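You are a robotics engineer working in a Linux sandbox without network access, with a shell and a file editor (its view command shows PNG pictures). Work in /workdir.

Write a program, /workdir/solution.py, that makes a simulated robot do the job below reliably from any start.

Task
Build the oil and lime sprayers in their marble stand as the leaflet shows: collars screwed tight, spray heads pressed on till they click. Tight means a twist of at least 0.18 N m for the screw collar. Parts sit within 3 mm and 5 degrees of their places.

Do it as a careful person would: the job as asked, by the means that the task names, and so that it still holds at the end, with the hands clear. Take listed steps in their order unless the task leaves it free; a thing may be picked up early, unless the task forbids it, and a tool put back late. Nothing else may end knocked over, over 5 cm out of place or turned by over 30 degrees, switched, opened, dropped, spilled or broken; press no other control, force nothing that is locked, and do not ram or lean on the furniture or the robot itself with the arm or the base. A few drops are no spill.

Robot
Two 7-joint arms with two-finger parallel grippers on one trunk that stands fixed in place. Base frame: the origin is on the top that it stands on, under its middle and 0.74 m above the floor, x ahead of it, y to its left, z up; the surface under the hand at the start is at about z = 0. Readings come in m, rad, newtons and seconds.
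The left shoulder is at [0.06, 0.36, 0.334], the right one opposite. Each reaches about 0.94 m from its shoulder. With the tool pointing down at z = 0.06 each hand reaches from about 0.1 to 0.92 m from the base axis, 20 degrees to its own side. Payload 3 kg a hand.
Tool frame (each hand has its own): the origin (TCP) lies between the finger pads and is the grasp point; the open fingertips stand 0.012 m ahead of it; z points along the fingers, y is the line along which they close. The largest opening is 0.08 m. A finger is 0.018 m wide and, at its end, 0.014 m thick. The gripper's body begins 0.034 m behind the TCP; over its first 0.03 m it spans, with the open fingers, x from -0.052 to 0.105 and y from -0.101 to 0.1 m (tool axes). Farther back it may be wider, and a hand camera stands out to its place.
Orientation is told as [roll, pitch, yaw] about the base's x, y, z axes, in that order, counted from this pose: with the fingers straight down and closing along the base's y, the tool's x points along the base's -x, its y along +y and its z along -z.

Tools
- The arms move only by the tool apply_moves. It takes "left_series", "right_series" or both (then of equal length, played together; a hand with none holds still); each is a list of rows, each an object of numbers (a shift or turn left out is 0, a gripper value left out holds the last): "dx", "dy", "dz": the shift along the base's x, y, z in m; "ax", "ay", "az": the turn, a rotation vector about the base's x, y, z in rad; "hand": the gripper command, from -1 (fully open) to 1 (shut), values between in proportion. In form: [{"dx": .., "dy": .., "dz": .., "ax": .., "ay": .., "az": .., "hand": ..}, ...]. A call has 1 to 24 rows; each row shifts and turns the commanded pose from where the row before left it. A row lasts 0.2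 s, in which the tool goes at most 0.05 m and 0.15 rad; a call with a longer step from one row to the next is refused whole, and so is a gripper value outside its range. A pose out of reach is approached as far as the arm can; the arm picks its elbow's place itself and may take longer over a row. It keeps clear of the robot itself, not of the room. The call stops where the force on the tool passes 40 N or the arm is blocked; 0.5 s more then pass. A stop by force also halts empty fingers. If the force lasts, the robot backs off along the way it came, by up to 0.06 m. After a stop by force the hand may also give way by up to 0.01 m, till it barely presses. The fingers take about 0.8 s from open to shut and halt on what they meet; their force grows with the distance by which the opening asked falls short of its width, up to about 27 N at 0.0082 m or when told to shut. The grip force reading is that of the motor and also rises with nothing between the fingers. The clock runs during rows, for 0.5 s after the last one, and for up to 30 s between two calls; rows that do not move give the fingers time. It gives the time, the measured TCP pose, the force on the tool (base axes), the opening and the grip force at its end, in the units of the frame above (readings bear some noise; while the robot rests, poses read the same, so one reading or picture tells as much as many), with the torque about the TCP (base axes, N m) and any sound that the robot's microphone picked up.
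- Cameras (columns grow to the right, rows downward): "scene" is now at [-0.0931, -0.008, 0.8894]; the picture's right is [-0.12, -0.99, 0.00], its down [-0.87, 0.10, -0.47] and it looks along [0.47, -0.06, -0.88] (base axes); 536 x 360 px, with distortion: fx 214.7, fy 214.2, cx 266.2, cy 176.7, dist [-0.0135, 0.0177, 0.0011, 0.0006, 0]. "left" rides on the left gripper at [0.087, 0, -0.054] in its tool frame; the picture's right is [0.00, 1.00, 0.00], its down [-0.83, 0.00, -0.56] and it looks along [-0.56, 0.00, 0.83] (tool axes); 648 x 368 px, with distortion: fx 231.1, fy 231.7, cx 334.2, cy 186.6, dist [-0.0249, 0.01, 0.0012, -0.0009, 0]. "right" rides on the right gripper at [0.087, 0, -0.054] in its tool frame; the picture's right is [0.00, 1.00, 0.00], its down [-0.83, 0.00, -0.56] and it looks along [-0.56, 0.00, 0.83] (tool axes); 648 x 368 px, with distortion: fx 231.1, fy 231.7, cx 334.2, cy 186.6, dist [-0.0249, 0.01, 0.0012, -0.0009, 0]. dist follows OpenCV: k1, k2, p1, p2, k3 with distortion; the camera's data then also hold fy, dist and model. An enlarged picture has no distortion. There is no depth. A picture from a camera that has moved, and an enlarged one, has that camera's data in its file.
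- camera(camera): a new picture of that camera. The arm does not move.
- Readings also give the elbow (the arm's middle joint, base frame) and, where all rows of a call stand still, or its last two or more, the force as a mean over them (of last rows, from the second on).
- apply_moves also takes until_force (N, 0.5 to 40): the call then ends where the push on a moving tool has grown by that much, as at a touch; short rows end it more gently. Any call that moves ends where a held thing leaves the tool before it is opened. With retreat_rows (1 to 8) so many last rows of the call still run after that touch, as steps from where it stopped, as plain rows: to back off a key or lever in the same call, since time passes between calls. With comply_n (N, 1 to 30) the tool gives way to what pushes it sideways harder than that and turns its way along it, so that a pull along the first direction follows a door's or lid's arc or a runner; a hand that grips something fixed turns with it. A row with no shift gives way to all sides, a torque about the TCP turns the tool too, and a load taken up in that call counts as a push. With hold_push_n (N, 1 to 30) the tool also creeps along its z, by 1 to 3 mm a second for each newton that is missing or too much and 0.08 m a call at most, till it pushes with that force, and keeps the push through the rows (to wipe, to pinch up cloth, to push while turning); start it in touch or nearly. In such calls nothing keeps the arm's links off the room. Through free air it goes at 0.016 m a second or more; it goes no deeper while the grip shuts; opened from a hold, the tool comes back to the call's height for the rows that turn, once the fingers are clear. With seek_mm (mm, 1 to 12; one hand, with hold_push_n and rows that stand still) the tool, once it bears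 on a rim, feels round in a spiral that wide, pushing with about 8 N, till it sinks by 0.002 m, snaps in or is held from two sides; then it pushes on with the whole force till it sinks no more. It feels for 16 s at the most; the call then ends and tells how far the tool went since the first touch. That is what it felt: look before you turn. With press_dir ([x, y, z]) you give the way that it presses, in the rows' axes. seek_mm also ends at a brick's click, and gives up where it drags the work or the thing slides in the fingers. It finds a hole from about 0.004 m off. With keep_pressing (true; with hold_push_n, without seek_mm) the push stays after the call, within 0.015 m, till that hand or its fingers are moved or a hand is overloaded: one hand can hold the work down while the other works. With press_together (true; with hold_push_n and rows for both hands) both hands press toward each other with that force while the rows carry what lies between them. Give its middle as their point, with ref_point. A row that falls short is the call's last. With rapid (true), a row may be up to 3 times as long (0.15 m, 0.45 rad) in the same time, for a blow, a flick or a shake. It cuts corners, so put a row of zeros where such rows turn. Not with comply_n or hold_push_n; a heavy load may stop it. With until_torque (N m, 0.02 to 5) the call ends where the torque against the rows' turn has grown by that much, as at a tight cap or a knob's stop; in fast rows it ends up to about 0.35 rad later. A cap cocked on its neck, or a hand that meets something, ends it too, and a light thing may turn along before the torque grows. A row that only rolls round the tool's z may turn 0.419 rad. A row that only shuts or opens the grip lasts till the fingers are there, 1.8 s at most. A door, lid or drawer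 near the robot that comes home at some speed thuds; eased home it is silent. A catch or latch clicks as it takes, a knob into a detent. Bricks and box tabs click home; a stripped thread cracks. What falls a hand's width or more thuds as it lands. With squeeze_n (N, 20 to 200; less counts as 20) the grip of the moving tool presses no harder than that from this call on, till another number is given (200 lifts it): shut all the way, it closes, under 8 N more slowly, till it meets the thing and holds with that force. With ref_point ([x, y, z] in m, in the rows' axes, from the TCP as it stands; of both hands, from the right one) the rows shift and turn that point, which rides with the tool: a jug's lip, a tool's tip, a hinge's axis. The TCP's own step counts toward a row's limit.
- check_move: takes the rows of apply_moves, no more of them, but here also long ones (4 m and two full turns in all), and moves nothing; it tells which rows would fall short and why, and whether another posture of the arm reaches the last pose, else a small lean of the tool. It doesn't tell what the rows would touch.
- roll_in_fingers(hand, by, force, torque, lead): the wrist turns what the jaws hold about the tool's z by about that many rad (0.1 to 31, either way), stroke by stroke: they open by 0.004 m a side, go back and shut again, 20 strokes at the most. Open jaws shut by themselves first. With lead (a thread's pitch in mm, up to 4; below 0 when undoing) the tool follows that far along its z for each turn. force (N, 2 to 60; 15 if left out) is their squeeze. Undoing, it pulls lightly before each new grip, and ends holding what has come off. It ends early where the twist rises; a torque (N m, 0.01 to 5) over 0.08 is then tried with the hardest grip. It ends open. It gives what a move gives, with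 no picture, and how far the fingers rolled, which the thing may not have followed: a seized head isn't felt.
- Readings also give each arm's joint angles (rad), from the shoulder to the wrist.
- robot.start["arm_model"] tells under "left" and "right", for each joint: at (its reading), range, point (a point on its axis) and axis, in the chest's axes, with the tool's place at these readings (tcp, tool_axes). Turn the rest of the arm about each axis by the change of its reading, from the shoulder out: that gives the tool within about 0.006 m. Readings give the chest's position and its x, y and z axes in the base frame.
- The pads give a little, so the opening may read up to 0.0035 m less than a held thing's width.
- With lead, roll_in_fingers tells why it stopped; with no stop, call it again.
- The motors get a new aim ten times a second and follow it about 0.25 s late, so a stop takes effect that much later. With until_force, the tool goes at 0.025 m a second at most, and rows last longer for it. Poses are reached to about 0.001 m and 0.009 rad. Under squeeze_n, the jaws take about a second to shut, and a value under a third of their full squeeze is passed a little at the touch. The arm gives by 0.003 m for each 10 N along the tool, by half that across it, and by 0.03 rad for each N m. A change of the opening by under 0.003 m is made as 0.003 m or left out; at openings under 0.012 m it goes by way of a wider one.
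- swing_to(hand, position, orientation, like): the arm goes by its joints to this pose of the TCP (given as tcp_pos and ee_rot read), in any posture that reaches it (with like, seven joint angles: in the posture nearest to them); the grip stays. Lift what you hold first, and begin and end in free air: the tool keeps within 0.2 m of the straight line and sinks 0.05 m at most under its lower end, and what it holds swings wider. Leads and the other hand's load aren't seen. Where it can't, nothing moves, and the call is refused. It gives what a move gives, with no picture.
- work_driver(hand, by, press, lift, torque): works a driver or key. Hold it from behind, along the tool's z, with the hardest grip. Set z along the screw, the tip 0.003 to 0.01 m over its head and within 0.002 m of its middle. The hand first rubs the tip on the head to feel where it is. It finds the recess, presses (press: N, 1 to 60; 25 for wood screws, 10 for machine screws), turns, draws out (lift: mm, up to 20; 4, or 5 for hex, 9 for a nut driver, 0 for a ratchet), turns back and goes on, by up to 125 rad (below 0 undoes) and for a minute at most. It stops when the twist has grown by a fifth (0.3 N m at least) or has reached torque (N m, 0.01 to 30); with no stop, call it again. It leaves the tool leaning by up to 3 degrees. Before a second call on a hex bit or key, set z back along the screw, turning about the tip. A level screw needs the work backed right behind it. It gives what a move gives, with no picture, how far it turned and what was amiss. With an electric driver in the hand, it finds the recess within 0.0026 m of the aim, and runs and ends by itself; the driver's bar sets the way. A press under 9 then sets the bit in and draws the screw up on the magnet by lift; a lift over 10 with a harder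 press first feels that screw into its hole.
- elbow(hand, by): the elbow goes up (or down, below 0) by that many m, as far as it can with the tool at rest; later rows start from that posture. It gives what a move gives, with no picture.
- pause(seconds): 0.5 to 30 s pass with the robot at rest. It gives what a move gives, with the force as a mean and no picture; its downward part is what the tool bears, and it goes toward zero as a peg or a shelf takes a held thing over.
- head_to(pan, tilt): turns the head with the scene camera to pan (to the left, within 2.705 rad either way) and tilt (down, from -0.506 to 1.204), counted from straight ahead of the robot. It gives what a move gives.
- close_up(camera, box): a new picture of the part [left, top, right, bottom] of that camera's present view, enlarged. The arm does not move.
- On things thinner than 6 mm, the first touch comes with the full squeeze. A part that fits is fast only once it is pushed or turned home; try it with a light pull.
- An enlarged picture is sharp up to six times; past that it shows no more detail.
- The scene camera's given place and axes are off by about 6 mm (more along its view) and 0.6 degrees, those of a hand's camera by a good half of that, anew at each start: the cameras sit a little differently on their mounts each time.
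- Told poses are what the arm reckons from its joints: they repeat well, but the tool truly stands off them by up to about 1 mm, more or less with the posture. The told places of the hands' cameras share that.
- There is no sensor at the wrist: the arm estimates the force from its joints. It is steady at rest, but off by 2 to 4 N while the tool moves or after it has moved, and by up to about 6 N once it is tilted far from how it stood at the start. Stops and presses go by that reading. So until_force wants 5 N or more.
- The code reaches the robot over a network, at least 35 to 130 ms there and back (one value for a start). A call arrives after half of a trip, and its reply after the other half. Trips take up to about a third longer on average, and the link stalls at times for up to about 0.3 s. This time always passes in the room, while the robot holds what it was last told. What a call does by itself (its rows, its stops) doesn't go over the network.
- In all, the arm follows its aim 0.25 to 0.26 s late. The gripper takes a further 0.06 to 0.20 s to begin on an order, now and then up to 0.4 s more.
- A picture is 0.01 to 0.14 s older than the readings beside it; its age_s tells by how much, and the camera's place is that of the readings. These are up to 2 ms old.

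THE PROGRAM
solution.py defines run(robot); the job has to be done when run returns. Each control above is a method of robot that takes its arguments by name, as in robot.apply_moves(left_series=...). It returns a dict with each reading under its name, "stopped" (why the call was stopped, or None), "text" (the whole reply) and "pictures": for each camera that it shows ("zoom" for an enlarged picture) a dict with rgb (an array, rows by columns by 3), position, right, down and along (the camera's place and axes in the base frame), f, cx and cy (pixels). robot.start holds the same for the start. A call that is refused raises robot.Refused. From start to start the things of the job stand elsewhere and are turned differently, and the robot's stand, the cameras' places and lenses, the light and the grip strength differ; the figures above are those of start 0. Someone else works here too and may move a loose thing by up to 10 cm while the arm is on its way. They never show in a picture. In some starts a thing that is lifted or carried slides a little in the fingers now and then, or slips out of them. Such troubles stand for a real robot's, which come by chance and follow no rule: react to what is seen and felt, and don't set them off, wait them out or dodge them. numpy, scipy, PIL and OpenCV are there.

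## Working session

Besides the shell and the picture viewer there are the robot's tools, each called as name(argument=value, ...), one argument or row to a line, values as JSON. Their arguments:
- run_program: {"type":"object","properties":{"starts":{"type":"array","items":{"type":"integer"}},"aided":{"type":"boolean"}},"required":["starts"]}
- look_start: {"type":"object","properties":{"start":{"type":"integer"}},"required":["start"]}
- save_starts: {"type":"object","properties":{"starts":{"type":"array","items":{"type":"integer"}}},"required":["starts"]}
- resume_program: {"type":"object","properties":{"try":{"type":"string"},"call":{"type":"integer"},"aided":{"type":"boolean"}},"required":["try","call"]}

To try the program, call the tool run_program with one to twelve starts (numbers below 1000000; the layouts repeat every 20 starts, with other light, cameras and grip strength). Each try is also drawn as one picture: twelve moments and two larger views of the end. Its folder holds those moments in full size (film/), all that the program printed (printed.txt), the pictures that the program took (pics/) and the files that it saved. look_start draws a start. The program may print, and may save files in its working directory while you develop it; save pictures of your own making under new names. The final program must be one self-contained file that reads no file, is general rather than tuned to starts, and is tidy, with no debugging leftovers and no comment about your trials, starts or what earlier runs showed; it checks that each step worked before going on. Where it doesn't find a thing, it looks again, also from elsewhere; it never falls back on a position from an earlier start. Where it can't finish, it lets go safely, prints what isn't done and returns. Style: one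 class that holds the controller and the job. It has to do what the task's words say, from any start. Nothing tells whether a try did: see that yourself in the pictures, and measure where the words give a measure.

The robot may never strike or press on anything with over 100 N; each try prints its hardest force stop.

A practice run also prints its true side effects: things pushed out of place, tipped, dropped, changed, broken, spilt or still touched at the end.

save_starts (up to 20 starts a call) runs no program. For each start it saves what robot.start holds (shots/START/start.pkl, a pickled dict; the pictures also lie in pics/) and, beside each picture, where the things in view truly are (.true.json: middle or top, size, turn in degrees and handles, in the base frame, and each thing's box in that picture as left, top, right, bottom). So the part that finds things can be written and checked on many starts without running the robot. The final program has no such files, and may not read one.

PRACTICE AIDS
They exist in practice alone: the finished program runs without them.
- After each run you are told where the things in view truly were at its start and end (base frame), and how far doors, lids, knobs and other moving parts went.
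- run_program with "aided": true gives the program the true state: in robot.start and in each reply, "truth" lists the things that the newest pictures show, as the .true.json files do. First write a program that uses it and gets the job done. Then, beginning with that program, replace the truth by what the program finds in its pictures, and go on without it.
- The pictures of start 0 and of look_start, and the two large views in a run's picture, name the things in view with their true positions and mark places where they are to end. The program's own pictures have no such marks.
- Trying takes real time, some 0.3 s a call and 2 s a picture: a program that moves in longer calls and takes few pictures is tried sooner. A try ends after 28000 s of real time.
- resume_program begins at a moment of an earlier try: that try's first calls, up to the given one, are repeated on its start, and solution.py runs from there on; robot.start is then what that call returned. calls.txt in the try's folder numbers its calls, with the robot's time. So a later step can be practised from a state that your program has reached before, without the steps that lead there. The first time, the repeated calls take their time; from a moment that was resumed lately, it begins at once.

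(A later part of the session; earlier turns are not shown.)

```bash
cd /workdir && sed -n 1,370p job.py
```

```text
"""Builds the oil and lime sprayers in their marble stand.

Things are found by laying wire models of them on the edges in the pictures: first roughly with
the scene camera, then closely with the hand cameras, whose mounts are measured on the stand.
The parts go in as the leaflet shows: bottles, pumps, collars, spray heads. Each step is checked
by feel and by sight, and is done over where it did not work.
"""
from mot import *
#>>CONST

# In the leaflet's order. grip: the TCP's height over the part's foot; opening: of the jaws round
# it; width: their reading on it. Heights of its foot over the table: entry, where it first meets
# the sprayer; seat, where it rests in it; home, where it ends.
PARTS = {
    'bottle': dict(height=0.104, grip=0.0725, opening=0.062, width=0.0439, entry=0.030, seat=0.008, home=0.008),
    'pump': dict(height=0.122, grip=0.110, opening=0.030, width=0.0119, entry=0.112, seat=0.018, home=0.018),
    'collar': dict(height=0.016, grip=0.0145, opening=0.042, width=0.0325, entry=0.140, seat=0.110, home=0.101),
    'head': dict(height=0.018, grip=0.015, opening=0.032, width=0.0182, entry=0.140, seat=0.1313, home=0.130),
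}
SPRAYERS = {'yellow': ('oil', -0.037), 'green': ('lime', 0.037)}  # colour: name, pocket along the stand
TRAY_FLOOR = 0.004
TRAY_SIZE = np.array([0.09, 0.1])  # half length, half width
# Ways to take a flat part, the plainest first: the hand's lean, and how much higher it grips.
WAYS = ((0.0, 0.0), (-0.2, 0.002), (0.2, 0.002), (0.0, 0.008), (-0.38, 0.004), (0.38, 0.004),
        (-0.2, 0.0095), (0.2, 0.0095), (-0.38, 0.011), (0.38, 0.011))
# How a bottle may come to rest after a fall: its tilt, and the height of its middle.
TIPPED = ((0.45, 0.064), (0.8, 0.058), (1.1, 0.046), (1.35, 0.034), (1.57, 0.025), (1.57, 0.052), (1.8, 0.033),
          (2.1, 0.042))
TIPPED_SPREAD = [0.004, 0.004, 0.006, 0.1, 0.1, 0.1]
CARRY = 0.17  # a foot at this height clears everything on the trays and in the stand
WORK_AREA = np.array([0.31, 0.0, 0.05])
# Where a hand looks at the stand from, to measure its camera's mount: how far aside, how high, its yaw.
STAND_VIEWS = ((0.04, 0.26, 0), (-0.04, 0.2, 0), (0, 0.155, 0), (0, 0.155, 1.5), (0, 0.155, -1.5))
TIGHT = (0.35, 0.35, 0.35, 0.3, 0.27)  # N m asked of a collar in turn: well over 0.18, as the reading is rough
NOZZLE_SLACK = np.radians([2.8, 2.8, 2.8, 3.3, 3.3, 3.8, 3.8])  # how far a nozzle may be off, for each go at a part

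# The share of its outline that a picture must confirm for a thing to count as found.
FOUND = {'leaflet': 0.45, 'stand': 0.48, 'holder': 0.45, 'tray': 0.45,
         'bottle': 0.38, 'pump': 0.25, 'collar': 0.5, 'head': 0.48}
#>>CLASS
class J(Motion):
    """The controller and the job."""

    def __init__(self, robot):
        self.robot, self.now = robot, dict(robot.start)
        self.working, self.held, self.lean, self.has_dropped = None, None, 0.0, False
        self.shapes = {kind: self.build_shape(spec) for kind, spec in SHAPES.items()}
        self.gains = {camera: self.balance(picture) for camera, picture in robot.start['pictures'].items()}
        self.mounts = {camera: np.zeros(6) for camera in self.gains}
        self.leaflet = self.thing('leaflet', [0, 0, 0], -np.pi / 2)
        self.stand = self.thing('stand', [0, 0, 0])
        self.holder = self.thing('holder', [0, 0, TRAY_FLOOR])
        self.trays = [self.thing('tray', [0, 0, 0]) for _ in range(2)]
        self.parts = {(kind, colour): self.thing(kind, [0, 0, TRAY_FLOOR], colour=colour)
                      for kind in PARTS for colour in SPRAYERS}
        bases = [dict(self.thing('arm base', [0.06, 0.36 * side, 0]), match=1.0) for side in SIDES.values()]
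        self.world = [*bases, self.leaflet, self.stand, self.holder, *self.trays, *self.parts.values()]

    # ---------------------------------------------------------------- finding

    def others(self, thing):
        """The things whose places are known, but for this one and what it carries."""
        return [t for t in self.world if t['match'] and t is not thing and t['on'] is not thing]

    def riders(self, thing):
        return [t for t in self.world if t['on'] is thing]

    def update(self, thing, found):
        """Take a new pose for a thing; what it carries goes along."""
        spin = found['R'] @ thing['R'].T
        for rider in self.riders(thing):
            rider.update(p=found['p'] + spin @ (rider['p'] - thing['p']), R=spin @ rider['R'])
        thing.update(p=found['p'], R=found['R'], match=found['match'])

    def tray_under(self, point):
        for tray in self.trays:
            if tray['match'] and (np.abs((point - tray['p']) @ tray['R'])[:2] < TRAY_SIZE).all():
                return tray

    def floor_under(self, point):
        return TRAY_FLOOR if self.tray_under(point) else 0.0

    def doubt(self, thing):
        """What speaks against a place that a wide search has turned up."""
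        astray = (thing['kind'] in PARTS and not self.tray_under(thing['p'])) if self.is_upright(thing) else 0.4
        return 0.2 * (astray + sum(np.linalg.norm(thing['p'] - place) < 0.02 for place in thing['refuted']))

    def locate(self, thing, view, span, swing=0.1, guess=None):
        """Look for a thing within span and swing of where it is thought to be."""
        shape, others, is_wide = self.shapes[thing['kind']], self.others(thing), np.max(span) > 0.03
        guess = dict(thing, p=np.array(thing['p'] if guess is None else guess), R=turn(self.heading(thing)), match=0.0)
        spread = [0.004, 0.004, 0, 0, 0, 0.05 if shape['period'] else 0]
        screens, count = (others, 6) if is_wide else (others + self.riders(thing), 2)
        fits = []
        for trial in self.candidates(view, guess, np.ones(2) * span, swing, screens, count):
            spin = trial['R'] @ thing['R'].T
            riders = [dict(t, p=trial['p'] + spin @ (t['p'] - thing['p']), R=spin @ t['R']) for t in self.riders(thing)]
            rough = self.fit(trial, [view], spread, others + riders)
            reach = 1.5 * shape['grain']
            fits += [rough, self.refine(rough, view, [(-reach, reach)] * 2 + [(0, 0)], spread, others + riders)]
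        if is_wide and self.has_dropped and thing['kind'] == 'bottle':
            fits += self.tipped_fits(thing, view, guess['p'], span)
        trust = lambda found: found['match'] - is_wide * self.doubt(found)
        best = max(fits, key=trust, default=guess)
        if trust(best) < FOUND[thing['kind']]:
            return False
        self.update(thing, best)
        if is_wide and self.is_upright(thing):
            if thing['kind'] in PARTS:
                thing['p'][2] = self.floor_under(thing['p'])
            self.locate(thing, view, min(0.03, 8 * shape['grain']), 0.05)
        return True

    def tipped_fits(self, bottle, view, middle, span):
        """Fits of a bottle that leans or lies with its middle within span of that point."""
        others, fits = self.others(bottle), []
        for tilt, height in TIPPED:
            guess = dict(bottle, R=turn(0, tilt))
            guess['p'] = np.r_[middle[:2], height] - guess['R'][:, 2] * PARTS['bottle']['height'] / 2
            fits += [self.fit(trial, [view], TIPPED_SPREAD, others)
                     for trial in self.candidates(view, guess, np.ones(2) * span, np.pi, others, 2)]
        return fits

    def overviews(self):
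        """Pictures of the whole work area, first from the head and then from each hand."""
        self.use(None)
        yield self.look('scene', WORK_AREA, 0.27)
        for y in (0.22, -0.22):
            yield self.look('scene', WORK_AREA + [0, y, 0], 0.17)
        for hand, side in SIDES.items():
            self.use(hand)
            for y in (0.0, -0.2 * side):
                self.move(hand, [0.28, y, 0.32], self.winding(hand, [0.28, y], 0.0)[0])
                yield self.look(hand, [0.3, y, 0], 0.3)

    def search(self, things):
        """Find things wherever they are in the work area."""
        for thing in things:
            thing['match'] = 0.0
        for _ in range(2):
            for view in self.overviews():
                for thing in things:
                    if not thing['match']:
                        self.locate(thing, view, (0.2, 0.44), np.pi, [*WORK_AREA[:2], thing['p'][2]])
                if all(thing['match'] for thing in things):
                    return
            for thing in things:
                thing['refuted'].clear()
        missing = sorted({thing['kind'] for thing in things if not thing['match']})
        raise RuntimeError('could not find: ' + ', '.join(missing))

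    def survey(self):
        """Find everything, and learn how the cameras sit on their mounts."""
        for hand in SIDES:
            self.park(hand)
        view = self.look('scene', WORK_AREA + [0.1, 0, 0.05], 0.42)
        self.locate(self.leaflet, view, (0.14, 0.25), 0.7, [0.55, 0, 0])
        parts = lambda kind: [self.parts[kind, colour] for colour in SPRAYERS]
        self.search([self.stand, self.holder, *self.trays, *parts('bottle'), *parts('collar'), *parts('head')])
        for pump, x in zip(parts('pump'), (-0.036, 0.036)):
            place = self.holder['p'] + self.holder['R'] @ [x, 0, 0.009]
            pump.update(p=place, match=self.holder['match'], on=self.holder)
        error = self.calibrate('left')
        self.mounts['scene'][:3] += error @ view['axes']
        for thing in self.others(self.stand):
            if thing['kind'] != 'arm base':
                thing['p'] = thing['p'] + error
        self.calibrate('right')

    def calibrate(self, hand):
        """Fit a hand camera's mount to views of the stand; gives how far the stand was from its estimate."""
        for _ in range(3):
            self.use(hand)
            self.mounts[hand] = np.zeros(6)
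            distance, bearing = self.from_shoulder(hand, self.stand['p'])
            middle = self.stand['p'] + turn(bearing)[:, 0] * max(0.0, 0.33 - distance)
            others, views, fits = self.others(self.stand), [], []
            for aside, height, yaw in STAND_VIEWS:
                self.move(hand, middle + [0, aside * SIDES[hand], height], yaw * SIDES[hand], width=0.08)
                views.append(self.look(hand, self.stand['p'], 0.1))
                fits += [self.fit(trial, views[-1:], [0.004, 0.004, 0.004, 0.02, 0.02, 0.05], others)
                         for trial in self.candidates(views[-1], self.stand, (0.022, 0.022), 0.06, others, 1)]
            if len(fits) == len(views):
                stand = self.fit(self.reconcile(views, fits), views, [0.003, 0.003, 0, 0, 0, 0.03], others,
                                 mount_spread=[0.002] * 3 + [0.006] * 3)
                checks = [self.fit(stand, [view], [0.0005] * 3 + [0] * 3, others, reaches=(0.4,)) for view in views]
                if all(check['match'] > 0.55 for check in checks):
                    error = stand['p'] - self.stand['p']
                    self.update(self.stand, stand)
                    return error
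            self.mounts[hand] = np.zeros(6)
            self.search([self.stand])
        raise RuntimeError(f'could not measure the {hand} camera on the stand')

    def reconcile(self, views, fits):
        """Set the camera's mount so that one upright stand explains the fits of all views; gives that stand."""
        camera, points = views[0]['camera'], self.shapes['stand']['points'][::20]
        seen = [self.project(view, points @ fit['R'].T + fit['p']) for view, fit in zip(views, fits)]

        def misses(x):
            placed = points @ turn(x[8]).T + [x[6], x[7], 0]
            rows = [0.2 * (self.project(view, placed, x[:6]) - pixels).ravel() for view, pixels in zip(views, seen)]
            return np.concatenate([*rows, x[:3] / 0.004, x[3:6] / 0.008])

        first = np.r_[np.zeros(6), self.stand['p'][:2], self.heading(self.stand)]
        x = least_squares(misses, first, loss='soft_l1', x_scale=0.01).x
        self.mounts[camera] = x[:6]
        return self.thing('stand', [x[6], x[7], 0], x[8])

    def look_round(self, hand, thing):
        """Bring a thing and its neighbours up to date from above; tells whether it was near its old place."""
        anchor, before = thing['on'] or thing, thing['p'].copy()
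        view = self.look(hand, thing['p'] * [1, 1, 0.5], 0.15)
        if not (self.locate(anchor, view, 0.015) or self.locate(anchor, view, 0.11, np.pi)):
            anchor['refuted'].append(anchor['p'])
            self.search([anchor])
            return False
        for other in self.others(anchor):
            near = np.linalg.norm((other['p'] - thing['p'])[:2]) < 0.16
            if near and not other['on'] and other['kind'] not in ('leaflet', 'arm base') and not self.is_held(other):
                spread = [0.004, 0.004, 0, 0, 0, 0.03 if self.shapes[other['kind']]['period'] else 0]
                found = self.fit(other, [view], spread, self.others(other) + self.riders(other))
                if found['match'] > FOUND[other['kind']]:
                    self.update(other, found)
                elif self.in_plain_sight(view, other):
                    self.locate(other, view, 0.11, np.pi)
        return np.linalg.norm(thing['p'] - before) < 0.015 and self.is_upright(thing)

    def in_plain_sight(self, view, thing):
        whole = len(self.outline(view, thing)[0])
        pixels = self.outline(view, thing, self.others(thing) + view['blockers'])[1]
        return self.inside(view, pixels).sum() > 0.7 * whole

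    def close_look(self, hand, part):
        """A picture of what shows of a part from above."""
        height = PARTS[part['kind']]['height']
        depth, radius = {'bottle': (0.045, 0.06), 'pump': (0.02, 0.035)}.get(part['kind'], (0.009, 0.03))
        return self.look(hand, part['p'] + part['R'][:, 2] * (height - depth), radius)

    def read_nozzle(self, hand, head, height):
        """Look at a head from one side after another, till its nozzle has been seen from near its front."""
        yaw = self.yaw(hand)
        for _ in range(5):
            self.move(hand, [*head['p'][:2], height], self.winding(hand, head['p'], yaw)[0])
            view = self.close_look(hand, head)
            if not self.locate(head, view, 0.008):
                return False
            angle = self.nozzle_turn(view, head)
            if angle is None:
                yaw += 2.1
                continue
            head['R'] = turn(angle) @ head['R']
            yaw = self.heading(head) + np.pi / 2
            if abs(wrap(yaw - self.yaw(hand))) < 0.6:
                return True
        return angle is not None

    # ---------------------------------------------------------------- taking a part

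    def pocket(self, part):
        return self.stand['p'] + self.stand['R'] @ [SPRAYERS[part['colour']][1], 0, 0]

    def is_held(self, part):
        return bool(self.held) and self.held['part'] is part

    def is_seated(self, part):
        return (np.linalg.norm((part['p'] - self.pocket(part))[:2]) < 0.003
                and part['p'][2] < PARTS[part['kind']]['seat'] + 0.002)

    def grips(self, hand, part, source, goal, lean):
        """Pairs of yaws to take a part with and to set it in with, the roomiest and handiest first."""
        kind, own, wanted = part['kind'], self.heading(part), self.heading(self.stand)
        opening, others = PARTS[kind]['opening'], self.others(part)

        def rate(point, yaw):
            yaw, winding = self.winding(hand, point, yaw)
            room = self.clearance(point, turn(yaw, lean), opening, others)
            return yaw, room, 100 * max(0.0, 0.015 - room) + 10 * max(0.0, winding - 2.5)

        options = []
        quarters = [rate(goal, wanted + k * np.pi / 2) for k in range(4)]
        for offset in np.radians(np.arange(0, 360, 90 if kind == 'bottle' else 5)):
            take, room, cost = rate(source, own + offset)
            if kind == 'head':
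                cost += 0.5 * abs(wrap(offset - np.pi / 2)) + (abs(np.sin(offset)) < 0.6)
            elif kind == 'pump':
                cost += 0.5 * abs(np.cos(take - self.heading(self.holder)))
            for put, put_room, put_cost in [rate(goal, wanted + offset)] if kind == 'head' else quarters:
                if kind != 'head':
                    put_cost += 0.3 * (1 + np.cos(put - wanted) * np.sign(SPRAYERS[part['colour']][1]))
                if min(room, put_room) > 0.001:
                    effort = 0.1 * abs(put - take) + 0.05 * abs(take - self.yaw(hand))
                    options.append((cost + put_cost + effort, take, put))
        return [(take, put) for _, take, put in sorted(options)]

    def hands_for(self, *points):
        """The hands that may reach all the points, the handier one first."""
        spans = {hand: np.array([self.from_shoulder(hand, point)[0] for point in points]) for hand in SIDES}
        strain = lambda hand: (3 * np.maximum(0, 0.335 - spans[hand]).sum() + np.maximum(0, spans[hand] - 0.7).sum()
                               + 0.01 * (hand != self.working))
        return [hand for hand in sorted(SIDES, key=strain) if 0.26 < spans[hand].min() and spans[hand].max() < 0.86]

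    def make_ready(self, hand):
        """Give this hand the work area, with its arm in a posture that leaves it free to turn."""
        self.use(hand)
        if self.elbow_out(hand) > 1.0:
            self.park(hand)

    def choose_grip(self, part):
        """A grip in reach, if any: the hand, its yaw and lean, its height on the part, its later yaw to the stand."""
        spec = PARTS[part['kind']]
        for lean, higher in WAYS if part['kind'] in ('collar', 'head') else WAYS[:1]:
            height = spec['grip'] + higher
            source, goal = part['p'] + [0, 0, height], self.pocket(part) + [0, 0, spec['home'] + height]
            for hand in self.hands_for(source, goal):
                reaches = functools.cache(lambda end, yaw: self.reaches(hand, (source, goal)[end], yaw, lean))
                for number, (take, put) in enumerate(self.grips(hand, part, source, goal, lean)):
                    if number == 0:
                        self.make_ready(hand)
                    if reaches(0, take) and reaches(1, put):
                        return dict(hand=hand, yaw=take, lean=lean, height=height, twist=put - self.heading(self.stand))
        return None

    def plan(self, part):
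        """Choose a grip; if there is none, try with both arms parked, and then after making room."""
        grip = self.choose_grip(part)
        while not grip:
            self.use(None)
            grip = self.choose_grip(part)
            if not grip and not self.make_room(part):
                raise RuntimeError(f"no hand can get at the {part['kind']}")
        return grip

    def rim_grips(self, tray, shift):
        """Places and yaws to pinch a tray's rim with, that have room before and after a shift; the best first."""
        load = [thing for thing in self.others(tray) if self.tray_under(thing['p']) is tray]
        fixed = [thing for thing in self.others(tray) if not any(thing is rider for rider in load)]
        options = []
        for x, y in AROUND:
            for along in np.arange(-0.06, 0.061, 0.01):
                point = tray['p'] + tray['R'] @ np.r_[(TRAY_SIZE - 0.004) * [x, y] + along * np.array([y, x]), 0.018]
                for yaw in self.heading(tray) + abs(x) * np.pi / 2 + np.array([0, np.pi]):
                    room = min(self.clearance(point, turn(yaw), 0.022, load + fixed),
                               self.clearance(point + shift, turn(yaw), 0.022, fixed))
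                    if room > 0.003:
                        options.append((abs(along) - 5 * min(room, 0.02), *point, yaw))
        return [(np.array(point), yaw) for _, *point, yaw in sorted(options)], load

    def make_room(self, part):
        """Draw the tray of a part that is hemmed in a little away from the nearer arm's base; once for a tray."""
        tray = self.tray_under(part['p'])
        if not tray or tray.get('drawn'):
            return False
        tray['drawn'] = True
        away = turn(self.from_shoulder('left' if part['p'][1] > 0 else 'right', part['p'])[1])[:, 0]
        rim = self.shapes['tray']['points'] @ tray['R'].T + tray['p']
        neighbours = [thing for thing in self.others(tray) if thing['p'][2] == 0]
        for shift in np.outer([0.04, 0.033, 0.026, 0.02], away):
            if self.gap(np.c_[(rim + shift)[:, :2], np.tile([0.004, 0, 0.013], (len(rim), 1))], neighbours) < 0:
                continue
            options, load = self.rim_grips(tray, shift)
            for point, yaw in options:
                for hand in self.hands_for(point, point + shift):
                    self.make_ready(hand)
                    yaw = self.winding(hand, point, yaw)[0]
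                    if self.reaches(hand, point, yaw) and self.reaches(hand, point + shift, yaw):
                        return self.draw_tray(hand, tray, load, point, yaw, shift)
        return False

    def draw_tray(self, hand, tray, load, point, yaw, shift):
```

```bash
cd /workdir && sed -n 370,730p job.py
```

```text
    def draw_tray(self, hand, tray, load, point, yaw, shift):
        """Pinch a tray's rim and slide the tray with its load; tells whether it went."""
        before = tray['p'].copy()
        self.hover(hand, point, yaw, 0.022)
        self.locate(tray, self.look(hand, tray['p'], 0.16), 0.015)
        point, before = point + tray['p'] - before, tray['p'].copy()
        if self.settle(hand, point + [0, 0, 0.025], yaw) and not self.lower(hand, 0.025, 8)['stopped']:
            self.jaws(hand, 0)
            if self.opening(hand) > 0.002:
                self.play(hand, [self.row(*shift / 12)] * 12, until_force=20)
            self.jaws(hand, 0.022)
        gone = (self.tcp(hand) - point) * [1, 1, 0]
        self.rise(hand, 0.21)
        for thing in [tray, *load]:
            thing['p'] = thing['p'] + gone
        self.look_round(hand, tray)
        return np.linalg.norm(tray['p'] - before) > 0.01

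    def hover(self, hand, point, yaw, width=None, lean=0.0):
        """Go over a point at a height that clears everything."""
        height = max(0.21, point[2] + 0.09)
        self.rise(hand, 0.21)
        self.lean = lean
        return self.move(hand, [*point[:2], height], yaw, width)

    def grasp(self, part):
        """Find a part afresh and close a hand on it; gives that hand."""
        spec = PARTS[part['kind']]
        top = lambda: part['p'] + [0, 0, spec['height']]
        for _ in range(12):
            if not self.is_upright(part):
                self.stand_up(part)
                continue
            hand, yaw = itemgetter('hand', 'yaw')(self.plan(part))
            self.hover(hand, top(), yaw, spec['opening'])
            if not self.look_round(hand, part):
                continue
            if part['kind'] == 'head' and not self.read_nozzle(hand, part, max(0.16, top()[2] + 0.04)):
                continue
            grip = self.plan(part)
            hand, yaw, before = grip['hand'], grip['yaw'], self.heading(part)
            self.hover(hand, top(), yaw, spec['opening'], grip['lean'])
            self.move(hand, top() + [0, 0, 0.035], yaw)
            if not self.locate(part, self.close_look(hand, part), 0.004, 0.05):
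                continue
            if not self.settle(hand, top() + [0, 0, 0.018], yaw + wrap(self.heading(part) - before)):
                continue
            if self.lower(hand, self.tcp(hand)[2] - part['p'][2] - grip['height'], 8)['stopped']:
                continue
            if self.close_on(hand, part, grip):
                return hand
        raise RuntimeError(f"could not take hold of the {part['kind']}")

    def close_on(self, hand, part, grip):
        """Shut the jaws, and open them again unless they read the part's width; tells whether they hold it."""
        opening = self.opening(hand)
        self.jaws(hand, 0)
        if abs(self.opening(hand) - PARTS[part['kind']]['width']) > 0.0025:
            self.jaws(hand, opening)
            return False
        self.held = dict(grip, part=part, source=part['p'].copy(), on=part['on'])
        self.take_hold(hand, part)
        return True

    def take_hold(self, hand, part):
        """Note how the part lies in the hand."""
        axes = self.attitude(hand)
        self.held.update(p=(part['p'] - self.tcp(hand)) @ axes, R=axes.T @ part['R'])
        part['on'] = None

    def still_holds(self, hand, part):
        return self.opening(hand) > PARTS[part['kind']]['width'] - 0.003

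    def check_grip(self, hand, part):
        """See how the part lies in the fingers now, for it may have slid; tells whether it is there."""
        if not self.still_holds(hand, part):
            return False
        view, axes, others = self.close_look(hand, part), turn(self.yaw(hand)), self.others(part)
        spread = [0.002, 0.0015, 0.004, 0, 0, 0.02 if part['kind'] == 'bottle' else 0]
        fits = [self.fit(part, [view], spread, others, axes, reaches=(0.5, 0.3)),
                *(self.refine(part, view, [(-x, x), (-0.0025, 0.0025), (-0.01, 0.004)], spread, others, axes)
                  for x in (0.001, 0.006))]
        best = max(fits, key=itemgetter('match'))
        if best['match'] > FOUND[part['kind']]:
            angle = self.nozzle_turn(view, best) if part['kind'] == 'head' else None
            part.update(best, R=best['R'] @ turn(angle if angle and abs(angle) > 0.12 else 0.0))
            self.take_hold(hand, part)
        return True

    def release(self, hand, part):
        self.jaws(hand, min(PARTS[part['kind']]['opening'], PARTS[part['kind']]['width'] + 0.014))
        self.held = None

    def put_back(self, hand, part):
        """Set the held part down where it was taken from."""
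        source, height, yaw, self.lean, support = itemgetter('source', 'height', 'yaw', 'lean', 'on')(self.held)
        point = source - turn(yaw, self.lean) @ self.held['p']
        self.rise(hand, CARRY + height, step=0.02)
        self.move(hand, [*point[:2], CARRY + height], yaw, step=0.03)
        self.lower(hand, part['p'][2] - source[2] + 0.003, 7)
        self.release(hand, part)
        part.update(p=source, on=support)

    def give_up_grip(self, hand, part):
        """The part has slipped out: it is next looked for under the hand, on what it was lifted from."""
        part.update(p=np.r_[self.tcp(hand)[:2], self.held['source'][2]], R=turn(self.heading(part)))
        self.held, self.has_dropped = None, True

    # ---------------------------------------------------------------- standing up a bottle that has tipped over

    def study(self, bottle):
        """Fit a tipped bottle to views from two sides; tells whether they bear it out."""
        middle, views = bottle['p'] + bottle['R'] @ self.shapes['bottle']['waist'], []
        for hand in self.hands_for(middle)[:1]:
            self.make_ready(hand)
            for aside in (-0.9, 0.9):
                self.hover(hand, middle, self.from_shoulder(hand, middle)[1] + aside - SIDES[hand] * np.pi / 4, 0.08)
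                views.append(self.look(hand, middle, 0.085))
        trials = [bottle, *(trial for view in views for trial in self.tipped_fits(bottle, view, middle, 0.035))]
        fits = [self.fit(trial, views, TIPPED_SPREAD, self.others(bottle)) for trial in trials if views]
        best = max(fits, key=itemgetter('match'), default=dict(bottle, match=0.0))
        if best['match'] < FOUND['bottle']:
            bottle['refuted'].append(bottle['p'])
            return False
        self.update(bottle, best)
        return not self.is_upright(bottle)

    def tipped_grip(self, bottle):
        """A grip across a tipped bottle, if any: one to turn it upright with, else one to lay it in the open with."""
        axis, others = bottle['R'][:, 2], self.others(bottle)
        tilt, bearing = np.arccos(axis[2]), np.arctan2(axis[1], axis[0])
        plans = [(PARTS['bottle']['grip'], share * tilt, 0.0) for share in (0.5, 0.65, 0.35, 0.8, 0.2, 0.0)]
        plans += [(along, lean, np.pi / 2) for lean in (0.0, -0.4, 0.4, -0.7) for along in (0.05, 0.07, 0.03, 0.015)]
        for (along, towards_neck, last_tilt), higher, way in itertools.product(plans, (0.004, 0.012), (1, -1)):
            point = bottle['p'] + along * axis + [0, 0, higher]
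            lean, last_lean = way * towards_neck, way * (towards_neck + last_tilt - tilt)
            for hand in self.hands_for(point) if -0.95 < last_lean < 1.1 else []:
                yaw = self.winding(hand, point, bearing + (way < 0) * np.pi)[0]
                if self.may_lean(hand, point, yaw, lean, others):
                    self.make_ready(hand)
                    if self.reaches(hand, point, yaw, lean):
                        return dict(hand=hand, point=point, yaw=yaw, lean=lean, height=PARTS['bottle']['grip'],
                                    way=way, last_lean=last_lean, last_tilt=last_tilt)
        return None

    def set_downs(self, hand, bottle):
        """Places and yaws to set the held bottle down with, on free spots where it can be taken up again."""
        way, lean, tilt = itemgetter('way', 'last_lean', 'last_tilt')(self.held)
        others, start = self.others(bottle), self.tcp(hand)
        spots = [np.array([x, y, self.floor_under([x, y, 0]) + 0.022 * np.sin(tilt)])
                 for x in np.arange(0.16, 0.41, 0.03) for y in np.arange(-0.3, 0.31, 0.03)]
        spots.sort(key=lambda spot: np.linalg.norm(spot - start) + 0.2 * (not self.tray_under(spot)))
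        for foot, aside in itertools.product(spots, (0, 0.8, -0.8, 1.6, -1.6, 2.4, -2.4, np.pi)):
            yaw = self.winding(hand, foot, self.from_shoulder(hand, foot)[1] + aside)[0]
            point, axis = foot - turn(yaw, lean) @ self.held['p'], turn(yaw, way * tilt)[:, 2]
            again = foot + PARTS['bottle']['grip'] * axis + [0, 0, 0.004]
            poses = [(point, yaw, lean), (again, self.winding(hand, again, yaw + (way < 0) * np.pi)[0], tilt / 2)]
            posts = np.array([[*(foot + along * axis)[:2], 0.04, 0, 1] for along in (0, 0.04, 0.08)])
            if (hand in self.hands_for(point, again) and self.gap(posts, others) > 0
                    and all(self.may_lean(hand, *pose, others, 0.01) for pose in poses)
                    and all(self.reaches(hand, *pose) for pose in poses)):
                yield point, yaw

    def stand_up(self, bottle):
        """Take a tipped bottle with the hand leaning one way, and set it down with the hand leaning the other."""
        grip = self.study(bottle) and self.tipped_grip(bottle)
        if grip:
            hand, point, yaw = itemgetter('hand', 'point', 'yaw')(grip)
            for lean in (0.0, grip['lean']):
                self.hover(hand, point, yaw, 0.07, lean)
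            if (self.settle(hand, point + [0, 0, 0.05], yaw) and not self.lower(hand, 0.05, 8)['stopped']
                    and self.close_on(hand, bottle, grip)):
                self.held['p'][1] = 0.0
                self.set_down(hand, bottle)
            self.hover(hand, self.tcp(hand) * [1, 1, 0], self.yaw(hand))
        if not grip or self.is_upright(bottle):
            bottle.update(p=np.r_[bottle['p'][:2], self.floor_under(bottle['p'])], R=turn(self.heading(bottle)))

    def set_down(self, hand, bottle):
        """Carry the tipped bottle to a free spot, turn it as planned and let it go there."""
        height, places = 0.28, self.set_downs(hand, bottle)
        while self.still_holds(hand, bottle):
            self.rise(hand, height, step=0.02)
            self.lean = 0.0
            self.move(hand, self.tcp(hand))
            point, yaw = next(places, (None, None))
            if point is None:
                raise RuntimeError('found no spot to set the bottle down on')
            self.move(hand, [*point[:2], height], yaw, step=0.03)
            self.lean = self.held['last_lean']
            if self.move(hand, [*point[:2], height], yaw) and self.move(hand, point + [0, 0, 0.025], yaw, step=0.02):
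                self.lower(hand, 0.035, 7)
                self.jaws(hand, 0.07)
                self.held = None
                return
        self.give_up_grip(hand, bottle)

    # ---------------------------------------------------------------- setting it in

    def carry(self, hand, part):
        """Bring the held part over its pocket, following the stand if that is moved."""
        height = CARRY + self.held['height']
        self.rise(hand, height, step=0.02)
        for _ in range(5):
            if not self.check_grip(hand, part):
                return False
            place = self.pocket(part) + [0, 0, PARTS[part['kind']]['home'] + self.held['height']]
            yaw = self.winding(hand, place, self.heading(self.stand) + self.held['twist'])[0]
            if not self.reaches(hand, place, yaw, self.lean):
                self.park(hand)
            self.move(hand, [*place[:2], height], yaw, step=0.03)
            if not self.still_holds(hand, part):
                return False
            if self.find_stand(hand, 0.006, 0.05) and np.linalg.norm((self.pocket(part) - self.tcp(hand))[:2]) < 0.008:
                return self.check_grip(hand, part)
        raise RuntimeError('could not bring a part over the stand')

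    def find_stand(self, hand, span, swing):
        """Bring the stand's place up to date; tells whether it was near the old one."""
        view = self.look(hand, self.stand['p'] + [0, 0, 0.02], 0.1)
        return self.locate(self.stand, view, span, swing) or self.look_round(hand, self.stand)

    def align(self, hand, part, foot):
        """Move the hand so that the held part stands upright on that point, turned as the stand wants it."""
        period = {'bottle': np.pi / 2, 'head': 2 * np.pi}.get(part['kind'])
        yaw = self.yaw(hand) + (wrap(self.heading(self.stand) - self.heading(part), period) if period else 0.0)
        return self.settle(hand, foot - turn(yaw, self.lean) @ self.held['p'], yaw)

    def target(self, hand, part):
        """The axis that the held part must go down on: that of the pocket, or of the pump that stands in it."""
        if part['kind'] in ('bottle', 'pump'):
            return self.pocket(part)[:2]
        pump = self.parts['pump', part['colour']]
        self.align(hand, part, [*pump['p'][:2], 0.152])
        view = self.look(hand, pump['p'] + [0, 0, 0.105], 0.028)
        found = self.refine(pump, view, [(-0.003, 0.003)] * 2 + [(0, 0)], [0.001, 0.001, 0, 0, 0, 0], self.others(pump))
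        if found['match'] > FOUND['pump']:
            self.update(pump, found)
        return pump['p'][:2]

    def insert(self, hand, part):
        """Lower the held part onto its seat, feeling for the way if it catches; tells whether it got there."""
        spec = PARTS[part['kind']]
        if not self.align(hand, part, [*self.target(hand, part), spec['entry'] + 0.005]):
            return False
        touched = self.lower(hand, part['p'][2] - spec['seat'] + 0.006, 7)['stopped']
        if not self.is_down(hand, part) and self.still_holds(hand, part):
            self.play(hand, [{}] * 3, hold_push_n=10, seek_mm=3, press_dir=[0, 0, -1])
        return bool(touched) and self.is_down(hand, part)

    def is_down(self, hand, part):
        """Whether the held part is as low as its seat, if need be after a look for a slide in the fingers."""
        limit = PARTS[part['kind']]['seat'] + 0.002
        if part['p'][2] > limit:
            self.check_grip(hand, part)
        return self.still_holds(hand, part) and part['p'][2] < limit

    def make_fast(self, hand, part):
        """Screw or press the seated part home, if it needs that and lies square in the hand; tells if it is fast."""
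        fasten = {'collar': self.screw, 'head': self.press}.get(part['kind'])
        is_square = not self.lean and np.linalg.norm(self.held['p'] + [0, 0, PARTS[part['kind']]['grip']]) < 0.003
        return fasten is None or (is_square and fasten(hand, part))

    def screw(self, hand, collar):
        """Turn the collar down till the twist reaches the torque asked for."""
        for torque in TIGHT:
            reply = self.act('roll_in_fingers', hand=hand, by=24, force=60, torque=torque, lead=3)
            if 'torque asked' in reply['text']:
                return True
        return False

    def press(self, hand, head):
        """Turn the head's nozzle to the front and press the head on till it clicks."""
        self.align(hand, head, head['p'])
        for force in (25, 28, 30):
            self.play(hand, [{}] * 12, hold_push_n=force)
            if head['clicked']:
                return True
        return False

    def inspect(self, hand, part, fast, slack):
        """Look at a part that was let go over its pocket; tells whether it is fast and sits where it should."""
        spec = PARTS[part['kind']]
        height = max(0.165, spec['home'] + spec['height'] + 0.04)
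        spread = [0.001, 0.001, 0.008, 0, 0, 0.02 if part['kind'] == 'bottle' else 0]
        self.rise(hand, height, step=0.02)
        self.lean = 0.0
        for aside in (0.0, 1.6, 1.6):
            self.move(hand, [*part['p'][:2], height], self.winding(hand, part['p'], self.yaw(hand) + aside)[0], 0.08)
            part['on'] = self.stand
            self.find_stand(hand, 0.012, 0.25)
            part['p'] = self.pocket(part) + [0, 0, spec['home']]
            found = self.refine(part, self.close_look(hand, part), [(-0.002, 0.002)] * 2 + [(-0.002, 0.022)],
                                spread, self.others(part))
            if found['match'] > FOUND[part['kind']]:
                break
        else:
            part.update(p=np.r_[part['p'][:2], TRAY_FLOOR], on=None)
            self.has_dropped = True
            self.search([part])
            return False
        self.update(part, found)
        rest = spec['home' if fast else 'seat']
        if abs(part['p'][2] - rest) < 0.002:
            part['p'][2] = rest
        if not fast or part['p'][2] > rest:
            return False
        return part['kind'] != 'head' or (self.read_nozzle(hand, part, height)
                                          and abs(wrap(self.heading(part) - self.heading(self.stand))) < slack)

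    # ---------------------------------------------------------------- the job

    def install(self, part):
        """Take a part, set it in, make it fast and look that it is so; else try again."""
        for slack in NOZZLE_SLACK:
            hand = self.grasp(part)
            seated = self.is_seated(part)
            for _ in range(3 if part['kind'] == 'pump' else 1):
                if not seated and self.still_holds(hand, part) and self.carry(hand, part):
                    seated = self.insert(hand, part)
            if not self.still_holds(hand, part):
                self.give_up_grip(hand, part)
            elif not seated:
                self.put_back(hand, part)
            else:
                fast = self.make_fast(hand, part)
                self.release(hand, part)
                if self.inspect(hand, part, fast, slack):
                    return
        raise RuntimeError(f"the {part['kind']} would not go home")

    def stand_down(self):
        """Put back what is still held, and take the hands away."""
        if self.held:
            self.put_back(self.held['hand'], self.held['part'])
        self.use(None)

    def build(self):
        steps = list(self.parts)
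        try:
            self.survey()
            for colour in SPRAYERS:
                self.plan(self.parts['collar', colour])  # makes room, if need be, while the stand is still empty
            while steps:
                self.install(self.parts[steps[0]])
                steps.pop(0)
        except Exception as trouble:
            print(f'Stopped: {trouble}.')
            print('Not done: ' + ', '.join(f'{SPRAYERS[colour][0]} {kind}' for kind, colour in steps) + '.')
        self.stand_down()


def run(robot):
    Sprayers(robot).build()
```

```bash
cd /workdir && cat dev.py; cat dev_f.py; cat t41.py; cat fl.sh; cat wm.py
```

```text
import pickle, time, traceback
np.set_printoptions(precision=1, suppress=True, linewidth=200)
class Dev(Sprayers):
    def __init__(s, robot):
        s.logf = open('log.txt', 'w'); s.n = 0; s.stack = []; s.truth = []; s.part = None
        Sprayers.__init__(s, robot)
    def log(s, *a):
        print('%6.1f' % s.now['clock'], ' ' * len(s.stack) + ' '.join(map(str, a)), file=s.logf, flush=True)
    def alarm(s, *a):
        s.log('!!', *a); print('%.0f' % s.now['clock'], s.part and s.part['kind'], *a[:1], end='; ')
    def act(s, control, **k):
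        r = Sprayers.act(s, control, **k)
        x = [l for l in r['text'].split('\n') if not l.startswith(('left', 'right', 'chest', 'head pan', 'clock', 'stops so'))]
        if control in ('close_up', 'camera'): s.truth = r.get('truth') or []
        elif x: s.log('msg', control, [l[:75] for l in x], 'F', np.array(r[(s.working or 'left') + '_contact_force']))
        return r
    def true(s, t):
        nm = {'bottle': {'yellow': 'oil', 'green': 'lime'}.get(t['colour']), 'head': t['colour']}.get(t['kind'], '')
        c = [u for u in s.truth if u['name'].endswith(t['kind']) and nm in u['name']]
        if not c: return None
        return min(c, key=lambda u: np.linalg.norm(np.subtract(u['centre'][:2], t['p'][:2])))
    def err(s, t):
        u = s.true(t); base = '%s/%s at %s %.0fdeg m%.2f' % (t['kind'], (t['colour'] or '-')[0], t['p'] * 1e3, np.degrees(s.heading(t)), t['match'])
        if not u: return base
        per = {'head': 360}.get(t['kind'], SHAPES[t['kind']]['period'])
        if u['tilt'] > 10 or not s.is_upright(t):
            a = t['R'][:, 2]
            return base + ' TIPPED est %.0f az %.0f true %s midERR %s' % (np.degrees(np.arccos(a[2])), np.degrees(np.arctan2(a[1], a[0])), u['tilt'], (t['p'] + a * u['size'][2] / 2 - u['centre']) * 1e3)
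        e = (t['p'] - [*u['centre'][:2], u['foot_top_z'][0]]) * 1e3
        return base + ' ERR %s %s%s' % (e, '%.1f' % wrap(np.degrees(s.heading(t)) - u['yaw'], per) if per else '', ' TILT %s' % u['tilt'] if u['tilt'] else '')
    def look(s, camera, point, radius):
        v = Sprayers.look(s, camera, point, radius); s.n += 1
        pic = s.now['pictures']['zoom']; st = {k: x for k, x in s.now.items() if k not in ('pictures', 'text', 'truth', 'arm_model')}
        name = '%03d_%s_%s' % (s.n, s.stack[-1] if s.stack[-1] != 'close_look' else s.stack[-2] + 'C', s.part['kind'] if s.part else camera)
        W = [dict(t, on=None, target=t is s.part, onidx=next((i for i, u in enumerate(s.world) if u is t['on']), None)) for t in s.world]
        pickle.dump(dict(pic={k: x for k, x in pic.items() if k != 'rgb'}, png=cv2.imencode('.png', pic['rgb'])[1], st=st, truth=s.truth, camera=camera,
                         world=W, mounts={k: m.copy() for k, m in s.mounts.items()}, blockers=v['blockers']), open('w' + name + '.pkl', 'wb'))
        s.log('look', name); return v
    def update(s, t, found):
        Sprayers.update(s, t, found); s.log('upd', s.err(t))
    def locate(s, t, *a, **k):
        ok = Sprayers.locate(s, t, *a, **k)
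        if not ok: s.log('NOT LOCATED', s.err(t), a[1:])
        return ok
    def move(s, hand, point, *a, **k):
        ok = Sprayers.move(s, hand, point, *a, **k)
        if not ok: s.log('SHORT', hand, np.array(point) * 1e3, s.tcp(hand) * 1e3, a, '%.2f' % s.yaw(hand))
        return ok
    def park(s, hand):
        q = s.elbow_out(hand); Sprayers.park(s, hand); s.log('park', hand, '%.2f %.2f' % (q, s.elbow_out(hand)))
    def install(s, part):
        s.part = part; s.log('====', part['kind'], part['colour']); return Sprayers.install(s, part)
def _wrap(name):
    def f(s, *a, **k):
        s.stack.append(name)
        try: r = getattr(Sprayers, name)(s, *a, **k)
        finally: s.stack.pop()
        if name in ('close_look', 'overviews', 'target'): return r
        if name == 'tipped_grip': s.log(name, r and '%(hand)s yaw %(yaw).2f lean %(lean).2f -> %(last_lean).2f tilt %(last_tilt).2f' % r); return r
        if name == 'plan': s.log('plan %(hand)s %(yaw).2f lean %(lean).2f h %(height).4f' % r); return r
        extra = s.err(s.part) if name in ('check_grip', 'read_nozzle', 'inspect') else ''
        if name in ('check_grip', 'grasp') and s.held: extra += ' held %s w %.1f' % (s.held['p'] * 1e3, s.opening(s.working) * 1e3)
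        if name in ('insert', 'screw', 'press'): extra = 'foot %s' % (s.part['p'] * 1e3)
        if name == 'calibrate': extra = 'mount %s %s' % (s.mounts[a[0]][:3] * 1e3, np.degrees(s.mounts[a[0]][3:])); s.log(name, r * 1e3, extra); return r
        (s.alarm if r is False or r is np.False_ else s.log)(name, r if name != 'grasp' else '', extra)
        return r
    setattr(Dev, name, f)
for _n in ('survey search calibrate look_round close_look read_nozzle plan grasp check_grip carry target insert screw press inspect make_room draw_tray make_fast study stand_up tipped_grip set_down close_on ' + globals().get('EXTRA', '')).split(): _wrap(_n)
def run(robot):
    d = Dev(robot)
    try: d.build()
    except Exception as e:
        traceback.print_exc(file=d.logf); d.logf.flush(); print('EXC', repr(e)[:200])
import pickle, time, traceback
np.set_printoptions(precision=1, suppress=True, linewidth=200)
class Dev(Sprayers):
    def __init__(s, robot):
        s.logf = open('log.txt', 'w'); s.n = 0; s.stack = []; s.truth = []; s.part = None
        Sprayers.__init__(s, robot)
    def log(s, *a):
        print('%6.1f' % s.now['clock'], ' ' * len(s.stack) + ' '.join(map(str, a)), file=s.logf, flush=True)
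    def alarm(s, *a):
        s.log('!!', *a); print('%.0f' % s.now['clock'], s.part and s.part['kind'], *a[:1], end='; ')
    def act(s, control, **k):
        r = Sprayers.act(s, control, **k)
        x = [l for l in r['text'].split('\n') if not l.startswith(('left', 'right', 'chest', 'head pan', 'clock', 'stops so'))]
        if control in ('close_up', 'camera'): s.truth = r.get('truth') or []
        elif x: s.log('msg', control, [l[:75] for l in x], 'F', np.array(r[(s.working or 'left') + '_contact_force']))
        return r
    def true(s, t):
        nm = {'bottle': {'yellow': 'oil', 'green': 'lime'}.get(t['colour']), 'head': t['colour']}.get(t['kind'], '')
        c = [u for u in s.truth if u['name'].endswith(t['kind']) and nm in u['name']]
        if not c: return None
        return min(c, key=lambda u: np.linalg.norm(np.subtract(u['centre'][:2], t['p'][:2])))
    def err(s, t):
        u = s.true(t); base = '%s/%s at %s %.0fdeg m%.2f' % (t['kind'], (t['colour'] or '-')[0], t['p'] * 1e3, np.degrees(s.heading(t)), t['match'])
        if not u: return base
        per = {'head': 360}.get(t['kind'], SHAPES[t['kind']]['period'])
        if u['tilt'] > 10 or not s.is_upright(t):
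            a = t['R'][:, 2]
            return base + ' TIPPED est %.0f az %.0f true %s midERR %s' % (np.degrees(np.arccos(a[2])), np.degrees(np.arctan2(a[1], a[0])), u['tilt'], (t['p'] + a * u['size'][2] / 2 - u['centre']) * 1e3)
        e = (t['p'] - [*u['centre'][:2], u['foot_top_z'][0]]) * 1e3
        return base + ' ERR %s %s%s' % (e, '%.1f' % wrap(np.degrees(s.heading(t)) - u['yaw'], per) if per else '', ' TILT %s' % u['tilt'] if u['tilt'] else '')
    def look(s, camera, point, radius):
        v = Sprayers.look(s, camera, point, radius); s.n += 1
        pic = s.now['pictures']['zoom']; st = {k: x for k, x in s.now.items() if k not in ('pictures', 'text', 'truth', 'arm_model')}
        name = '%03d_%s_%s' % (s.n, s.stack[-1] if s.stack[-1] != 'close_look' else s.stack[-2] + 'C', s.part['kind'] if s.part else camera)
        W = [dict(t, on=None, target=t is s.part, onidx=next((i for i, u in enumerate(s.world) if u is t['on']), None)) for t in s.world]
        pickle.dump(dict(pic={k: x for k, x in pic.items() if k != 'rgb'}, png=cv2.imencode('.png', pic['rgb'])[1], st=st, truth=s.truth, camera=camera,
                         world=W, mounts={k: m.copy() for k, m in s.mounts.items()}, blockers=v['blockers']), open('w' + name + '.pkl', 'wb'))
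        s.log('look', name); return v
    def update(s, t, found):
        Sprayers.update(s, t, found); s.log('upd', s.err(t))
    def locate(s, t, *a, **k):
        ok = Sprayers.locate(s, t, *a, **k)
        if not ok: s.log('NOT LOCATED', s.err(t), a[1:])
        return ok
    def move(s, hand, point, *a, **k):
        ok = Sprayers.move(s, hand, point, *a, **k)
        if not ok: s.log('SHORT', hand, np.array(point) * 1e3, s.tcp(hand) * 1e3, a, '%.2f' % s.yaw(hand))
        return ok
    def park(s, hand):
        q = s.elbow_out(hand); Sprayers.park(s, hand); s.log('park', hand, '%.2f %.2f' % (q, s.elbow_out(hand)))
    def install(s, part):
        s.part = part; s.log('====', part['kind'], part['colour']); return Sprayers.install(s, part)
def _wrap(name):
    def f(s, *a, **k):
        s.stack.append(name)
        try: r = getattr(Sprayers, name)(s, *a, **k)
        finally: s.stack.pop()
        if name in ('close_look', 'overviews', 'target'): return r
        if name == 'tipped_grip': s.log(name, r and '%(hand)s yaw %(yaw).2f lean %(lean).2f -> %(last_lean).2f tilt %(last_tilt).2f' % r); return r
        if name == 'plan': s.log('plan %(hand)s %(yaw).2f lean %(lean).2f h %(height).4f' % r); return r
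        extra = s.err(s.part) if name in ('check_grip', 'read_nozzle', 'inspect') else ''
        if name in ('check_grip', 'grasp') and s.held: extra += ' held %s w %.1f' % (s.held['p'] * 1e3, s.opening(s.working) * 1e3)
        if name in ('insert', 'screw', 'press'): extra = 'foot %s' % (s.part['p'] * 1e3)
        if name == 'calibrate': extra = 'mount %s %s' % (s.mounts[a[0]][:3] * 1e3, np.degrees(s.mounts[a[0]][3:])); s.log(name, r * 1e3, extra); return r
        (s.alarm if r is False or r is np.False_ else s.log)(name, r if name != 'grasp' else '', extra)
        return r
    setattr(Dev, name, f)
for _n in ('survey search calibrate look_round close_look read_nozzle plan grasp check_grip carry target insert screw press inspect make_room draw_tray make_fast study stand_up tipped_grip set_down close_on ' + globals().get('EXTRA', '')).split(): _wrap(_n)
class Topple(Dev):
    done = ()
    def carry(s, hand, part):
        if part['colour'] in s.done: return Dev.carry(s, hand, part)
        s.done += (part['colour'],)
        rng = np.random.default_rng(int(abs(s.robot.start['pictures']['scene']['f']) * 1e4) + len(s.done))
        s.rise(hand, 0.245, step=0.02)
        if not s.still_holds(hand, part): return False
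        at_stand = rng.random() < 0.4
        for _ in range(60):
            foot = (s.pocket(part) + [0, 0, 0.045] if at_stand else s.held['source'] + [0, 0, 0.025]) + np.r_[rng.uniform(-0.015, 0.015, 2), 0]
            yaw = s.winding(hand, foot, rng.uniform(-np.pi, np.pi))[0]; lean = 0.55
            if not at_stand and np.cos(yaw) < -0.6: continue
            point = foot - turn(yaw, lean) @ s.held['p']
            if s.clearance(point, turn(yaw, lean), 0.07, s.others(part)) > 0.003 and s.reaches(hand, point, yaw, lean): break
        s.lean = lean; s.move(hand, [*point[:2], 0.245], yaw); s.move(hand, point, yaw, step=0.02)
        s.jaws(hand, 0.08); s.rise(hand, 0.21); s.lean = 0.0; s.move(hand, [*(foot[:2]), 0.21], yaw); s.jaws(hand, 0)
        s.log('TOPPLED', at_stand, np.degrees(yaw)); return False
    def act(s, control, **k):
        if control == 'apply_moves' and s.stack[-1:] == ['set_down'] and k.get('until_force'):
            s.stack.append('peek'); s.look(s.working, s.tcp(s.working), 0.1); s.stack.pop(); s.log('PEEK', s.err(s.part))
        return Dev.act(s, control, **k)
    def install(s, part):
        if part['kind'] == 'bottle': Dev.install(s, part)
def run(robot):
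    d = Topple(robot)
    try: d.build()
    except Exception as e:
        traceback.print_exc(file=d.logf); d.logf.flush(); print('EXC', repr(e)[:200])
from wv import *
from multiprocessing import Pool
def one(pair):
    J,v,t=load(pair[0]); v2=load(pair[1])[1]; views=[v,v2]
    middle=t['p']+t['R']@J.shapes['bottle']['waist']; t0=time.time()
    trials=[t,*(x for view in views for x in J.tipped_fits(t,view,middle,0.035))]
    fits=sorted([J.fit(x,views,TIPPED_SPREAD,J.others(t)) for x in trials],key=lambda f:-f['match'])
    u=[u for u in J.truth if u['name'].endswith('bottle') and {'yellow':'oil','green':'lime'}[t['colour']] in u['name']]
    b=fits[0]; other=next((f for f in fits if f['R'][:,2]@b['R'][:,2]<0.8),None)
    d=lambda f:'m%.2f tilt %.0f az %.0f'%(f['match'],np.degrees(np.arccos(f['R'][2,2])),np.degrees(np.arctan2(f['R'][1,2],f['R'][0,2])))
    return '%s %s | true %s err %s | next %s %.0fs'%(pair[0][5:21],d(b),u and u[0]['tilt'],u and (b['p']+b['R'][:,2]*.052-u[0]['centre'])*1e3,other and d(other),time.time()-t0)
if __name__=='__main__':
    fs=[f for a in sys.argv[1:] for f in sorted(glob.glob('runs/'+a+'*/w*_study_*'))]
    with Pool(6) as p:
        for l in p.map(one,list(zip(fs[::2],fs[1::2]))): print(l)
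#!/bin/bash
# summary of topple tests
for d in "$@"; do echo "--- $d"; awk '/TOPPLED|left the tool/{h=1} h' $d/log.txt | grep "TOPPLED\|study\|tipped_grip\|PEEK\|SHORT\|!!\|inspect\|msg\|TIPPED" | grep -v "NOT LOC\|look_round False\|changed by as much" | sed 's/np.float64//g; s/bottle\///; s/  */ /g' | cut -c1-150; done
"""python3 wm.py cols width run:n run:n ... (PLAIN=1 no overlay)"""
from wv import *
cols=int(sys.argv[1]); w=int(sys.argv[2])
fs=[]
for a in sys.argv[3:]:
    r,ns=a.split(':'); d=sorted(glob.glob('runs/*'+r))[-1]
    fs+=[glob.glob(f'{d}/w{int(n):03d}_*')[0] for n in ns.split(',')]
mont([show(f,w/648,os.environ.get('PLAIN')) for f in fs],'my/m.png',cols,w,int(w*372/648))
```

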